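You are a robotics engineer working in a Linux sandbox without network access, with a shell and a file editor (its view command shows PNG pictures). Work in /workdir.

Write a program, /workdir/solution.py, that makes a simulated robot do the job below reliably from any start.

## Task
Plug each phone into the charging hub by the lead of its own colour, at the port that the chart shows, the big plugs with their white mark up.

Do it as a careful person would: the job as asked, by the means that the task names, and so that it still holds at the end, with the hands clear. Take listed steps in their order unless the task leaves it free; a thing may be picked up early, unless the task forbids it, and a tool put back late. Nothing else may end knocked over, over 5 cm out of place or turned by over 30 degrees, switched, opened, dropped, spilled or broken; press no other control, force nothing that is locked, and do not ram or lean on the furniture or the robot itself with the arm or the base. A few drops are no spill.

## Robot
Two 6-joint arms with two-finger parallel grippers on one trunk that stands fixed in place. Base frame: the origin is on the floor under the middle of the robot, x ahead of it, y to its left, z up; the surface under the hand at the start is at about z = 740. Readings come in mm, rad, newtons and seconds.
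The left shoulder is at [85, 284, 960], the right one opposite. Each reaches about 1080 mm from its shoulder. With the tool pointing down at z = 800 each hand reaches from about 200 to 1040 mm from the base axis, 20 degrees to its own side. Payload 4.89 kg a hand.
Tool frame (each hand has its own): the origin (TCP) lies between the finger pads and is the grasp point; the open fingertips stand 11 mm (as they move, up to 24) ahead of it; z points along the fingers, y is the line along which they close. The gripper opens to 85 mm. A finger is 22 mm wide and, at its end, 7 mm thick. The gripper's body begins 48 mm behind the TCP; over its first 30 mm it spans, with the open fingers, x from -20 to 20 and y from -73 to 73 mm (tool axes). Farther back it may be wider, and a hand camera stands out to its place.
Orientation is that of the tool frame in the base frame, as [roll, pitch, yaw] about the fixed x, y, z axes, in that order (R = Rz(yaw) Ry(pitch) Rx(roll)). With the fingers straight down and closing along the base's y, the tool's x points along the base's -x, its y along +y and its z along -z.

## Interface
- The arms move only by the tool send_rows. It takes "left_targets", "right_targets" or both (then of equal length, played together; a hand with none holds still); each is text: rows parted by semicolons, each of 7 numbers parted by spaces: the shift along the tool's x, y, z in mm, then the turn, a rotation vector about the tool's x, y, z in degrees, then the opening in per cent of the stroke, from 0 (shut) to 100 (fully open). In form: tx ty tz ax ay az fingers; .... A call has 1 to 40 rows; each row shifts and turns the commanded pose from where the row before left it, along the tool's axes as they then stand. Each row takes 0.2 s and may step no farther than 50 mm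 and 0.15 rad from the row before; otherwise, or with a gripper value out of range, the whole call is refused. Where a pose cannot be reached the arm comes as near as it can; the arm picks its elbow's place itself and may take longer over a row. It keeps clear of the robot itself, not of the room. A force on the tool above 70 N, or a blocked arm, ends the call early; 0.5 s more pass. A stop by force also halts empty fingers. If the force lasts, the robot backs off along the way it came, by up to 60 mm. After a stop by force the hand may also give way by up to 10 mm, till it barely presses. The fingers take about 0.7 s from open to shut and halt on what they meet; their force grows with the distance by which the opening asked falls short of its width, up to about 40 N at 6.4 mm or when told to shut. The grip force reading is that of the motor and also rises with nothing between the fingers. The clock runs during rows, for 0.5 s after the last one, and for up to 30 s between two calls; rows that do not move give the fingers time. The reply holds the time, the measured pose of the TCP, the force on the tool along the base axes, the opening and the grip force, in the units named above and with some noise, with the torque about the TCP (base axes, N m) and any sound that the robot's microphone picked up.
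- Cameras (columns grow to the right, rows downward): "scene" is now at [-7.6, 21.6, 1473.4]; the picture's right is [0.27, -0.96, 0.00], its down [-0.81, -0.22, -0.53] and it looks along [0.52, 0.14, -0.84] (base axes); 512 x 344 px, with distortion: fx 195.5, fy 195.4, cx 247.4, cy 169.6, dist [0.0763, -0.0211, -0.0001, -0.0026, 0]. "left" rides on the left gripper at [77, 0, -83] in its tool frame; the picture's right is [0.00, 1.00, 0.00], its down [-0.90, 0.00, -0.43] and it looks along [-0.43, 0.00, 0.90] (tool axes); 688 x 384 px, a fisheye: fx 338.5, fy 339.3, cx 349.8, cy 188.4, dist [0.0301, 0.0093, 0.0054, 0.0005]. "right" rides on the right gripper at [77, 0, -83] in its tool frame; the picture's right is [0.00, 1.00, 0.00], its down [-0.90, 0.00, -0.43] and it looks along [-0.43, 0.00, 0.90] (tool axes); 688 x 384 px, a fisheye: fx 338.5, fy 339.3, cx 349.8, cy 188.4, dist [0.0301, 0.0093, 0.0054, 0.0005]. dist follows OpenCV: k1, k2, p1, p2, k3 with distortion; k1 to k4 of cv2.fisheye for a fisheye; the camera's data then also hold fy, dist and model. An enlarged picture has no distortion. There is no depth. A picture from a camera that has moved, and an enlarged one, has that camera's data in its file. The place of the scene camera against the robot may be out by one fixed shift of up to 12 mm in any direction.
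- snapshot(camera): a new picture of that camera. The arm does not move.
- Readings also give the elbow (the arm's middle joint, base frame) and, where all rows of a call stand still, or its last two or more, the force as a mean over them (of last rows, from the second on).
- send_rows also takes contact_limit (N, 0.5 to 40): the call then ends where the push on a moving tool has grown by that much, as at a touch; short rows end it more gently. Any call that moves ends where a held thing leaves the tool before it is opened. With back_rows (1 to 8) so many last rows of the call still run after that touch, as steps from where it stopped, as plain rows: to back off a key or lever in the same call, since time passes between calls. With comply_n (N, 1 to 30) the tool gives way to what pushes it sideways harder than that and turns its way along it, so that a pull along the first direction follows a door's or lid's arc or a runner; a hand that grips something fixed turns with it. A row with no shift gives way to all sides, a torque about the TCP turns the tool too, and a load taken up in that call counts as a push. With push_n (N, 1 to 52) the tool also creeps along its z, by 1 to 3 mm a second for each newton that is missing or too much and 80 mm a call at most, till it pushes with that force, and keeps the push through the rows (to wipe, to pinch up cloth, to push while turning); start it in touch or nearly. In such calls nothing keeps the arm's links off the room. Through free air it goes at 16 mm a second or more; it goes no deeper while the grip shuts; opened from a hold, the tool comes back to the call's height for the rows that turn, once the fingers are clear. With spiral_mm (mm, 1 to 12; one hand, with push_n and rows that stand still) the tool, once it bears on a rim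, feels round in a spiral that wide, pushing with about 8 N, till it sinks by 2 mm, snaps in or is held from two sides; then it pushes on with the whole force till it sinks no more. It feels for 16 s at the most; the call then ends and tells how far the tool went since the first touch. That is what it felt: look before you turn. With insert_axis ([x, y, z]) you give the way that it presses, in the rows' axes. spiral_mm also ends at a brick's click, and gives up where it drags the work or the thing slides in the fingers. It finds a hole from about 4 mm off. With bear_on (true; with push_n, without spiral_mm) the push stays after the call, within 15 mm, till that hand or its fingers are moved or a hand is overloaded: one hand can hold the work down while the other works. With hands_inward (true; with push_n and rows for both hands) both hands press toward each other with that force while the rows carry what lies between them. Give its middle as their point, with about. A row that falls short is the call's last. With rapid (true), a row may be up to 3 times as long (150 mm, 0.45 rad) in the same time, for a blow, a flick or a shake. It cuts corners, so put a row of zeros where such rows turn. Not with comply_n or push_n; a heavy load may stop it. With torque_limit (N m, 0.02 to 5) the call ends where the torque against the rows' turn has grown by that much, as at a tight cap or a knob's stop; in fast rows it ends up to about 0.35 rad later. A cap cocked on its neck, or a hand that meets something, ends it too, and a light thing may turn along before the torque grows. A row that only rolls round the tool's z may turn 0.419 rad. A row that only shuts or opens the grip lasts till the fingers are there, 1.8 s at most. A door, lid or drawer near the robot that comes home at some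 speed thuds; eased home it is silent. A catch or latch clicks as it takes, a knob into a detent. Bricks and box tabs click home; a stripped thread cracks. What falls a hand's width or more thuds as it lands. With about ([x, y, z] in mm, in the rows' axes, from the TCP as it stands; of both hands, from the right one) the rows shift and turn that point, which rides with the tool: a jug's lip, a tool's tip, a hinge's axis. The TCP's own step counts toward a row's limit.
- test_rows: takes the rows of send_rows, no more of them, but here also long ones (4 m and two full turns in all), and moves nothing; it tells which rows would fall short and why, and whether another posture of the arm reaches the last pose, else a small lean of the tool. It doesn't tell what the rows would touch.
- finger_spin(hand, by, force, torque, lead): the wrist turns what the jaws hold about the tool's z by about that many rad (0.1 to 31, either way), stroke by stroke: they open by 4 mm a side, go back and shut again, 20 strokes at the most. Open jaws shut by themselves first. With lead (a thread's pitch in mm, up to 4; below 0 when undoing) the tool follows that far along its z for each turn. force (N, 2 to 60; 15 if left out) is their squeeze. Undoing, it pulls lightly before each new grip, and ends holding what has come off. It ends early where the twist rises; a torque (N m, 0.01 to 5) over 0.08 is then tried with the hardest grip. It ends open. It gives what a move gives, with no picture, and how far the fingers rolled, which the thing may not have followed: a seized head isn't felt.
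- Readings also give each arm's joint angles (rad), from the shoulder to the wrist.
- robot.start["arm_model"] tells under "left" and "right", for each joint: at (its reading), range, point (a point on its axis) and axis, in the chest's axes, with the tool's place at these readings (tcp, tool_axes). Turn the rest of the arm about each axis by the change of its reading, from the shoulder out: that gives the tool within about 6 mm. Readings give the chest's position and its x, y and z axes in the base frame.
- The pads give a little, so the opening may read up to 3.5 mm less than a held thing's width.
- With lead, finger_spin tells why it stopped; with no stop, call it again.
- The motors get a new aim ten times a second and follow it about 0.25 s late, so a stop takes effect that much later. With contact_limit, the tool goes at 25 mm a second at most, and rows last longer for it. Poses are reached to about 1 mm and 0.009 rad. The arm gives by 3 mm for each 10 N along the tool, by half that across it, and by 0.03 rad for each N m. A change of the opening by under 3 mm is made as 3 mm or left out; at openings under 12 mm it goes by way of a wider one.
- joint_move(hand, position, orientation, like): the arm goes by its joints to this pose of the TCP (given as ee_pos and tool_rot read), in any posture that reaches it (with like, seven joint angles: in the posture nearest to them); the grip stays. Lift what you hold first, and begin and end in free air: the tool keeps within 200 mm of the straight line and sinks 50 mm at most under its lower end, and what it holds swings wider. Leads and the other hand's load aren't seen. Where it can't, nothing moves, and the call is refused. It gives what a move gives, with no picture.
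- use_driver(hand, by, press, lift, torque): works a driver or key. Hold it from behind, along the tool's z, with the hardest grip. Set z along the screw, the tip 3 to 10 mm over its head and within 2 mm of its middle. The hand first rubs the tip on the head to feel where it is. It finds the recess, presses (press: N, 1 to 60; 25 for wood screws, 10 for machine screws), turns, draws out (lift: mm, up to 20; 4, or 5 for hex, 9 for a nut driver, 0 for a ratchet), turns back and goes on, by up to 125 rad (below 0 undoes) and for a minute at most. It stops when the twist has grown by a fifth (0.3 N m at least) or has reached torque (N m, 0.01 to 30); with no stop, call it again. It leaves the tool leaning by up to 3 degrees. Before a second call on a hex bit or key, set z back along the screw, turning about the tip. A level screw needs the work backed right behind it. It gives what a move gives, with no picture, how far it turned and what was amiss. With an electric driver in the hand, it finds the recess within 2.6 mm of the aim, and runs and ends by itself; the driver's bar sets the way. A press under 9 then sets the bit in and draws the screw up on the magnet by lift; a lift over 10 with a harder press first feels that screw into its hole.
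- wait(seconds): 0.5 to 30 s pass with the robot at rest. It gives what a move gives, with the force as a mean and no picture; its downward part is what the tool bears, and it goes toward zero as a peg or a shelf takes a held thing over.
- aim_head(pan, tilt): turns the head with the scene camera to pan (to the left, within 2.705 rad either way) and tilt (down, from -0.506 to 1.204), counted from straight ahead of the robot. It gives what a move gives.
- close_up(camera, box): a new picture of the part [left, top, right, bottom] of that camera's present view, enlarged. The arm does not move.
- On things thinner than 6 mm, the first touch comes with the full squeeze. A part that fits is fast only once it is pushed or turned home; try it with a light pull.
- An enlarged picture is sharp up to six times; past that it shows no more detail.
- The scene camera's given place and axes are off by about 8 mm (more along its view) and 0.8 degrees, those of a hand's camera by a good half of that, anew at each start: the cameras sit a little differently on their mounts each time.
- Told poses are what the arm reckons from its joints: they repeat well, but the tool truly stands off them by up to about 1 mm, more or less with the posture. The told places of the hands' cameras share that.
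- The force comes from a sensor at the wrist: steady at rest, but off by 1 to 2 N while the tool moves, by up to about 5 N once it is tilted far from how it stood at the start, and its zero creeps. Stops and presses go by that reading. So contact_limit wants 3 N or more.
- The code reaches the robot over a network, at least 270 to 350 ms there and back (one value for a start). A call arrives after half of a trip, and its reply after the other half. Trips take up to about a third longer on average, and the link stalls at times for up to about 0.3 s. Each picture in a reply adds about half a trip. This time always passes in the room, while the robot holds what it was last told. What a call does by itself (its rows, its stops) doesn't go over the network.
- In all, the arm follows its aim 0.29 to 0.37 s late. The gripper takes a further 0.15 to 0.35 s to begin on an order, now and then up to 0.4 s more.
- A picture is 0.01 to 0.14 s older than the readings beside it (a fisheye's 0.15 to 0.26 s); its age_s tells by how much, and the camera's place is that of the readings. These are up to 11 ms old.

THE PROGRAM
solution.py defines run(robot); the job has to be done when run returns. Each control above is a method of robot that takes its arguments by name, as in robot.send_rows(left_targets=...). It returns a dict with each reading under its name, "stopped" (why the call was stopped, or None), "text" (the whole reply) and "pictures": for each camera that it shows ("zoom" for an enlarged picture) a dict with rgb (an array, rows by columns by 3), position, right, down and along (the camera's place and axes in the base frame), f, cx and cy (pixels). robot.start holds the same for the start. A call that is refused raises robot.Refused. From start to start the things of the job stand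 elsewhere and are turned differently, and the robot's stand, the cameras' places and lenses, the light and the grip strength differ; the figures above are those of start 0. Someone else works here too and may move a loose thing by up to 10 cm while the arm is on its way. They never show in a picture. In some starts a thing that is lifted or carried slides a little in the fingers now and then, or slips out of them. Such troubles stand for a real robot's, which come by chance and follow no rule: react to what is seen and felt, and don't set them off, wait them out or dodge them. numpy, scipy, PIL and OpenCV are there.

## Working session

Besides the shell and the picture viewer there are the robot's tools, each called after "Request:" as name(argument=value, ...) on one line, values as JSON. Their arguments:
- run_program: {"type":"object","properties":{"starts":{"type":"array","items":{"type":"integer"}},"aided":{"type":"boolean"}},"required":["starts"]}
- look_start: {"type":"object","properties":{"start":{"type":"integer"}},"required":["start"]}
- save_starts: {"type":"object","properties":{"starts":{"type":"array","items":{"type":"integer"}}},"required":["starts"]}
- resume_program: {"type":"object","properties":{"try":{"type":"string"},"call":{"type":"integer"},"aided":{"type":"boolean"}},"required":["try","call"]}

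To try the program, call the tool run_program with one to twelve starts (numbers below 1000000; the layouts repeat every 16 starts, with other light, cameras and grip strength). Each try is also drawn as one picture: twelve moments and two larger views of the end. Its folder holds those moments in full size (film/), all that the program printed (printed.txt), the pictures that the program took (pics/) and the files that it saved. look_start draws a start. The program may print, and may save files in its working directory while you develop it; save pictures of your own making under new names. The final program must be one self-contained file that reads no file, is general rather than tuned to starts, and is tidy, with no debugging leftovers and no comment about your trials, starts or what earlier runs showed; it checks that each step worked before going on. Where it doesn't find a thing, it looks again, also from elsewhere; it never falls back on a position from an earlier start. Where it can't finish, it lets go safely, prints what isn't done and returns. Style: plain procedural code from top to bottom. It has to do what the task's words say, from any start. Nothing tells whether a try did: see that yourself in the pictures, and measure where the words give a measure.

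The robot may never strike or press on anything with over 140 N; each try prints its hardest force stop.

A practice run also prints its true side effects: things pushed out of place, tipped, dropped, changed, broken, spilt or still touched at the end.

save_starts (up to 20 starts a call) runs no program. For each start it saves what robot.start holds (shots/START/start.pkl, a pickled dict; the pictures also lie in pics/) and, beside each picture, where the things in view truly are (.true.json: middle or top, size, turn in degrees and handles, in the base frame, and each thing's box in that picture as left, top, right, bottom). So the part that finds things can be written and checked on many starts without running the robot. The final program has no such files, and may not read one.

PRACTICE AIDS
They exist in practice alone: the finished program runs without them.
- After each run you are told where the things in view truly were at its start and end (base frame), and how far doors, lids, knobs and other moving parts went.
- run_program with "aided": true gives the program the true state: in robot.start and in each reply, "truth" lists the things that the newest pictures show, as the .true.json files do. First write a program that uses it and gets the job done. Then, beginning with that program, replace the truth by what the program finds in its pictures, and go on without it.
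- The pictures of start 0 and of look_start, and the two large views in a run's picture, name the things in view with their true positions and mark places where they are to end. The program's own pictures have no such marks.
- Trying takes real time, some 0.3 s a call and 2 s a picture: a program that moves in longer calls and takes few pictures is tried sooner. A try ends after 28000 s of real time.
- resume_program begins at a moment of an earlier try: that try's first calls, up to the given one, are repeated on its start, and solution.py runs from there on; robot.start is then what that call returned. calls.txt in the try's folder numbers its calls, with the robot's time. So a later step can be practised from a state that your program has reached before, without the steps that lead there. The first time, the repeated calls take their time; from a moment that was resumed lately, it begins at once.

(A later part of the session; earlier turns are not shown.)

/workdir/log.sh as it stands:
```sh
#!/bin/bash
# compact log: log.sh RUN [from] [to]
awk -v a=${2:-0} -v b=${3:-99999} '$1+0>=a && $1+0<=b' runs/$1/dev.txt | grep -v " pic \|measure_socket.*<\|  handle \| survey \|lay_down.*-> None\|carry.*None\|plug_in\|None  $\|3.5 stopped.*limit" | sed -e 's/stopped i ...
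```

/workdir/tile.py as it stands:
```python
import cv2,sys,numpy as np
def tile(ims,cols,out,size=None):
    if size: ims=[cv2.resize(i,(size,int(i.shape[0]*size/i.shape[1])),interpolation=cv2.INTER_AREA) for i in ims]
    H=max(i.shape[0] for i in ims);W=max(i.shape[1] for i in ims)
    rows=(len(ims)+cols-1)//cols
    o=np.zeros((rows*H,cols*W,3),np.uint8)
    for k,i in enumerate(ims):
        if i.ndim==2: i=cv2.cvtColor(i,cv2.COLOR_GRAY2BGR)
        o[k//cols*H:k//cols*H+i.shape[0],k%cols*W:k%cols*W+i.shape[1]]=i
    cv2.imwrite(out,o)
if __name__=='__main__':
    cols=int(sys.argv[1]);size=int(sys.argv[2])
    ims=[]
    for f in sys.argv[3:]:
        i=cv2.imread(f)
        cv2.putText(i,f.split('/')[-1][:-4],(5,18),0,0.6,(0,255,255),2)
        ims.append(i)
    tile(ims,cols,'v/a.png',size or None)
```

View /workdir/v/a.png

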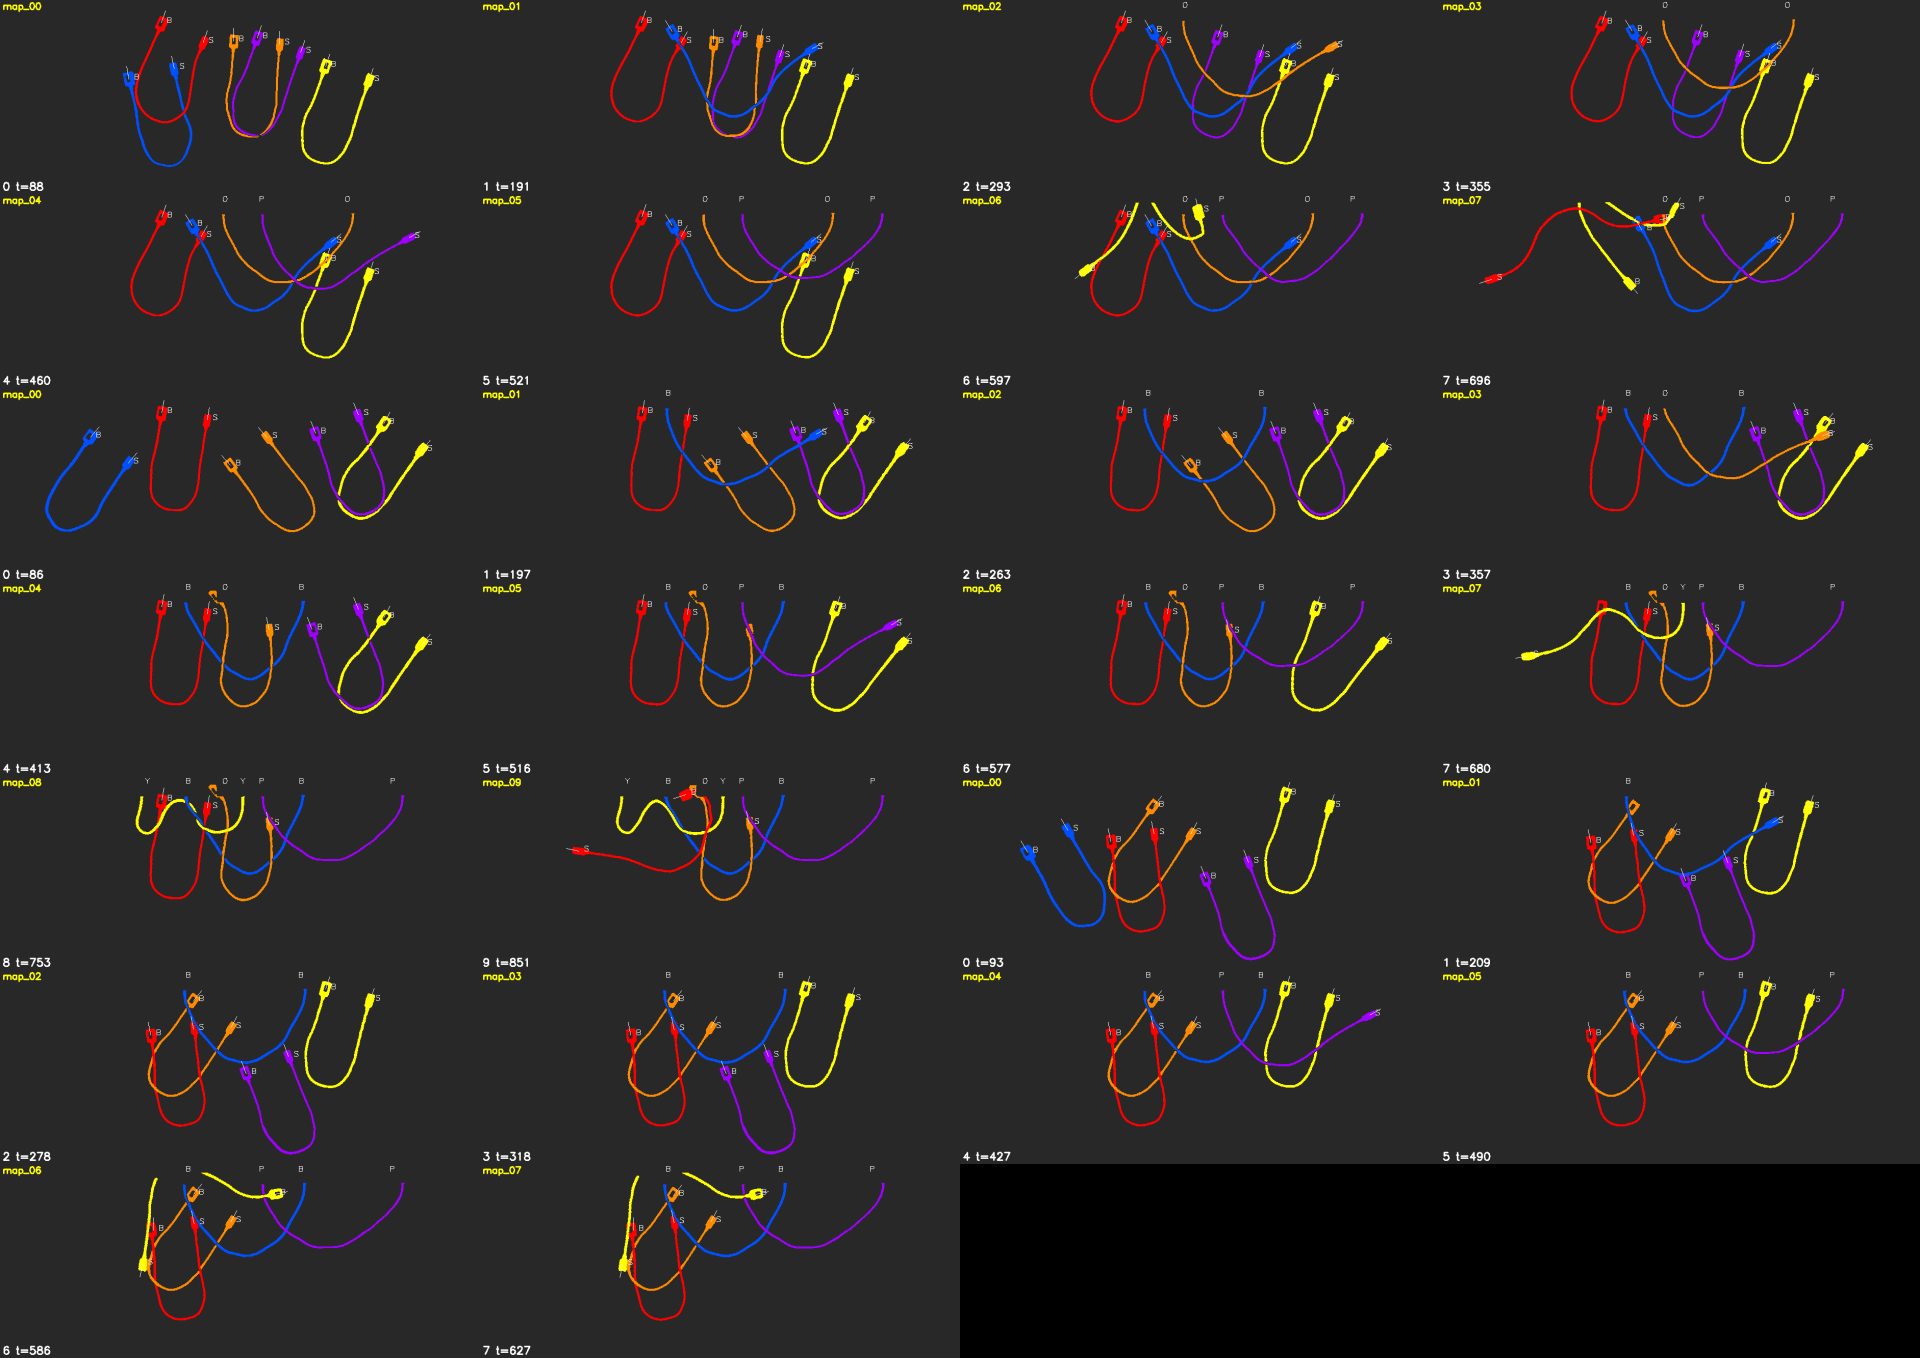

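```bash
cd /workdir && f(){ ./log.sh $1 $2 $3 170 | grep -v "hang2\|^ *[0-9.]* hang.*XX" | awk '!/ hang /|| ++n%3==1' | cut -c1-170; }; f 014_start12 521 700; echo; f 014_start2 263 413 | grep -v " lay "; echo; f 014_start2 577 860
```

```text
 536.4 inspect (right yellow) -> (big <[-114.1 -197.7 3.7] [-19 0.1 0.2]> )
 536.4 hold -> {pose:<[-168.1 -179.3 3.7] [-19.2 -0 0]>, op:14.00, width:None, turn:0, back:57, ready:False, cost:0.00, back_out:70}
 550.0 grip R -> <[-57.4 0.1 20.7] [0.3 0.3 0.1]>
 557.6 mv r [-153.1 -179.1 179.8] err [-43.1 0.2 -310.2] F [2.8 -0.4 -0.6] w 3.1 4 r9: limit 
 557.6 lift r9: the force on the tool changed by as much as was asked; the commanded pose now lies on the row's line, as far along as the tool got .0, 1.0]]|head pan, til
 557.6 hang (array([-46 , -101.3, 172.4]), (-144.0, 86))
 564.8 landing from (array([480.9, 333.3, 772]), array([[-0.2, 1 , 0],
 570.6 lay 0 [-112 119.8 321.2] (array([-132.9, 203.6, 19.1]), (70.0, 6))
 574.6 lay 7 [-116.7 66.2 260.4] (array([-131.9, 203.6, 19.1]), (71.0, 8))
 578.7 lay 14 [-125.3 8.2 196.8] (array([-124.9, 193.6, 6.1]), (38.0, 87))
 582.7 lay 21 [-101.8 -43.8 129.7] (array([-124.9, 197.6, 7.1]), (17.0, 91))
 586.7 lay 28 [-37.4 -45.1 67.2] (array([-127.9, 196.6, 6.1]), (15.0, 90))
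 618.2 inspect (left red) -> (big <[-32 123.6 2.6] [-24.8 0.1 0.4]> )
 618.2 hold -> {pose:<[-54.7 134.2 2.6] [-26 -0 0]>, op:14.00, width:None, turn:0, back:25, ready:False, cost:13.00, back_out:0.00}
 631.7 grip L -> <[-25.1 -0.1 21] [1 0 0.5]>
 651.8 lift None , 1363.1]|left joints allow a turn about the tool's z of: [2.618, -3.316]|chest position: [0.2, 0.0, 960.0]|chest axes: [[1.0, 0.0, 0.0], [0.0, 1.0, 0.0]
 651.8 hang (array([42.7, -25.7, 385.8]), (81.0, 2))
 658.5 landing from (array([480.5, 404.7, 770.9]), array([[-0.2, 1 , 0],
 664.4 lay 0 [-110.8 245.5 361.3] (array([-118.4, 351.6, 19.1]), (7.0, 18))
 668.6 lay 7 [-123.3 176.5 289.3] (array([-115.4, 342.6, 12.1]), (-6.0, 63))
 672.8 lay 14 [-135.7 107.9 216.5] (array([-116.4, 339.6, 7.1]), (-58.0, 85))
 677.1 lay 21 [-112.7 45.4 144.3] (array([-120.4, 335.6, 8.1]), (-25.0, 81))
 681.1 lay 28 [-45.7 35.5 77.4] (array([-146.4, 338.5, 3.1]), (2.0, 90))

 279.1 inspect (right orange) -> (big <[-136.6 -11.1 5.3] [36.6 -0.3 -0]> )
 279.1 hold -> {pose:<[-138.2 -12.3 5.3] [36.6 -0.3 0]>, op:24.00, width:17.00, turn:0, back:2.00, ready:True, cost:0.00, back_out:0.00}
 293.5 grip R -> <[-2 0 20.4] [0 -0 0]>
 299.1 mv r [-133 -12.9 135.1] err [-23 0 -354.9] F [1.1 0.6 -0.7] w 16.8 4 r7: limit 
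 299.1 lift r7: the force on the tool changed by as much as was asked; the commanded pose now lies on the row's line, as far along as the tool got 001, 1.0]]|head pan, ti
 299.1 hang (array([1.7, -89.3, 128.9]), (-52.0, 90))
 307.9 landing from (array([477.5, -267.8, 771.6]), array([[-0.2, -1 , 0],
 334.3 held_pose R -> <[-5.4 0.8 20] [0 2.9 0]>
 340.6 mv r [-23.2 -0.5 52.8] err [-13.7 0.2 -0.5] F [-1.6 0.2 0.3] w 16.8 14 r10: limit 
 344.8 mv r [-14.5 -0.1 50.3] err [-9.2 0.5 -3] F [-25.1 1.1 -0.3] w 16.8 26 
 346.8 mv r [-11.8 -0.3 49.8] err [-10.7 0.4 -3.5] F [-28 0.9 0.1] w 16.8 38 
 346.8 push_home R -> True
 356.7 >> handle ((orange small))
 372.9 inspect (right orange) -> (small <[-78 -306.2 10.5] [-69.7 -3.8 19.7]> )
 372.9 hold -> {pose:<[-97 -256.7 10.5] [-68.9 -0 0]>, op:14.00, width:None, turn:0, back:53, ready:False, cost:0.00, back_out:65.60}
 387.6 grip R -> <[-52.6 -0.9 14.8] [-0.7 -3.5 19.6]>
 387.6 >> lay_down (right (orange small) <[-52.6 -0.9 14.8] [-0.7 -3.5 19.6]> <[-90 -80 4] [-0.3 -0 0]> 65.60 60.00)

 592.2 inspect (right yellow) -> (big <[-34.9 -256 5.4] [-17.7 -0.1 0.2]> )
 592.2 hold -> {pose:<[-36.8 -255.4 5.4] [-17.7 -0.1 -0]>, op:24.02, width:17.00, turn:0, back:2.00, ready:True, cost:0.00, back_out:0.00}
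 606.4 grip R -> <[-1.6 -0 19.2] [0 -0 0]>
 626.6 lift None 1380.9]|right joints allow a turn about the tool's z of: [2.618, -3.316]|chest position: [-0.0, 0.0, 959.9]|chest axes: [[1.0, 0.0, 0.0], [0.0, 1.0, 0.0]
 626.6 hang (array([61.8, -19.5, 384.6]), (85.0, 8))
 634.2 landing from (array([480.2, 234.1, 772.1]), array([[-0.2, 1 , 0],
 640.2 lay 0 [-108.7 152.4 361.2] (array([-117.1, 276.6, 19.3]), (9.0, 25))
 644.2 lay 7 [-118.2 89.7 288.9] (array([-113 , 268.7, 12.3]), (9.0, 66))
 648.2 lay 14 [-130.3 25.3 216.2] (array([-114 , 265.7, 7.3]), (12.0, 90))
 652.4 lay 21 [-107.7 -33.5 143.5] (array([-120 , 263.6, 8.3]), (4.0, 88))
 656.4 lay 28 [-40.3 -40 77.1] (array([-130 , 264.6, 4.3]), (9.0, 90))
 660.1 held_pose R -> <[-1.9 0.7 19.2] [0 2.1 0]>
 666.5 mv r [-17.7 -36.9 52.1] err [-11.5 -1.1 -0.8] F [-1.3 1.1 -0.9] w 16.8 14 r10: limit 
 670.1 mv r [-13.9 -36.7 52.3] err [-11.9 -0.9 -0.6] F [-5.2 0 0.1] w 16.8 26 r14: limit ['heard: snap']
 670.1 push_home R -> True
 680.1 >> handle ((yellow small))
 700.4 inspect (left yellow) -> (small <[-131.9 267.5 2.7] [100.2 -0.2 -0.5]> )
 700.4 hold -> {pose:<[-131.4 265 2.7] [100.2 -0.2 0]>, op:20.04, width:13.00, turn:0, back:2.50, ready:True, cost:0.00, back_out:0.00}
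 715.8 grip L -> <[-2.4 0 22.7] [0 0 0]>
 727.0 held_pose L -> <[-2.2 0.1 22.6] [0 0.9 0]>
 733.1 mv l [-17.9 149.7 53.9] err [-11.9 0.2 0.1] F [-1.5 0 0.8] w 12.9 14 r9: limit 
 736.5 mv l [-14 149.5 53.6] err [-12.2 0.1 -0.2] F [-0.2 0.1 0.2] w 12.9 26 r13: limit ['heard: snap']
 736.5 push_home L -> True
 745.0 is_seated L -> True
 773.3 inspect (left red) -> (big <[-35.7 124.1 4.3] [-10.1 -0.1 -0.7]> )
 773.3 hold -> {pose:<[-123.1 141.9 4.3] [-14.4 -0 0]>, op:14.00, width:None, turn:0, back:89, ready:False, cost:5.80, back_out:70}
 786.7 grip L -> <[-89 3.7 21.3] [4.1 0 -0.7]>
 806.6 lift None , 1362.1]|left joints allow a turn about the tool's z of: [2.967, -2.967]|chest position: [-0.0, 0.0, 959.9]|chest axes: [[1.0, 0.0, 0.0], [0.0, 1.0, 0.0
 806.6 hang (array([17.8, -16.2, 319.9]), (154.0, 7))
 813.6 landing from (array([480.7, 306 , 770.5]), array([[-0.2, 1 , 0],
 819.5 lay 0 [-110.2 246 360.9] (array([-122 , 275.6, 40.3]), (67.0, 5))
 823.7 lay 7 [-122.9 176.6 288.1] (array([-127 , 260.6, 20.3]), (67.0, 8))
 827.9 lay 14 [-135.2 108.1 215.5] (array([-135.9, 244.5, 7.3]), (143.0, 77))
 832.1 lay 21 [-112.1 46.6 144.3] (array([-138.9, 245.5, 8.3]), (165.0, 93))
 836.1 lay 28 [-44 36 76.9] (array([-134.9, 244.5, 6.3]), (167.0, 90))
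```

```bash
cd /workdir && ls runs/014_start2/pics | grep -n zoom | wc -l; cat pics.py; ls runs/014_start2/pics | sed -n 30,60p | tr '\n' ' '
```

```text
226
import sys,glob,cv2,pickle,numpy as np
from tile import tile
def files(run): return sorted(glob.glob('runs/%s/pics/*_zoom.png'%run),key=lambda f:int(f.split('/')[-1].split('_')[0]))
def load(run):
    G={};exec(''.join(open(f).read() for f in sorted(glob.glob('src/[a-y]_*.py'))),G)
    D=pickle.load(open('runs/%s/dev.pkl'%run,'rb'));F=files(run)
    def view(i):
        d=D['views'][i];rgb=cv2.imread(F[i])[...,::-1];A=d['told'][1]
        v=G['view_of']({'rgb':rgb,'position':d['told'][0],'right':A[:,0],'down':A[:,1],'along':A[:,2],'f':d['f'],'cx':d['centre'][0],'cy':d['centre'][1]},np.zeros(6))
        v['pose']=d['pose'];v['tool']=d['tool'];v['width']=d['width'];return v
    return G,D,view
if __name__=='__main__':
    run=sys.argv[1];F=files(run);ims=[]
    for a in sys.argv[4:]:
        i=cv2.imread(F[int(a)]);cv2.putText(i,a,(5,30),0,1.1,(0,255,255),2);ims.append(i)
    tile(ims,int(sys.argv[2]),'v/a.png',int(sys.argv[3]))
034_zoom.png 037_zoom.json 037_zoom.png 039_zoom.json 039_zoom.png 043_zoom.json 043_zoom.png 047_zoom.json 047_zoom.png 085_zoom.json 085_zoom.png 086_zoom.json 086_zoom.png 087_zoom.json 087_zoom.png 093_zoom.json 093_zoom.png 095_zoom.json 095_zoom.png 098_zoom.json 098_zoom.png 099_zoom.json 099_zoom.png 101_zoom.json 101_zoom.png 105_zoom.json 105_zoom.png 113_scene.json 113_scene.png 114_scene.json 114_scene.png 
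```

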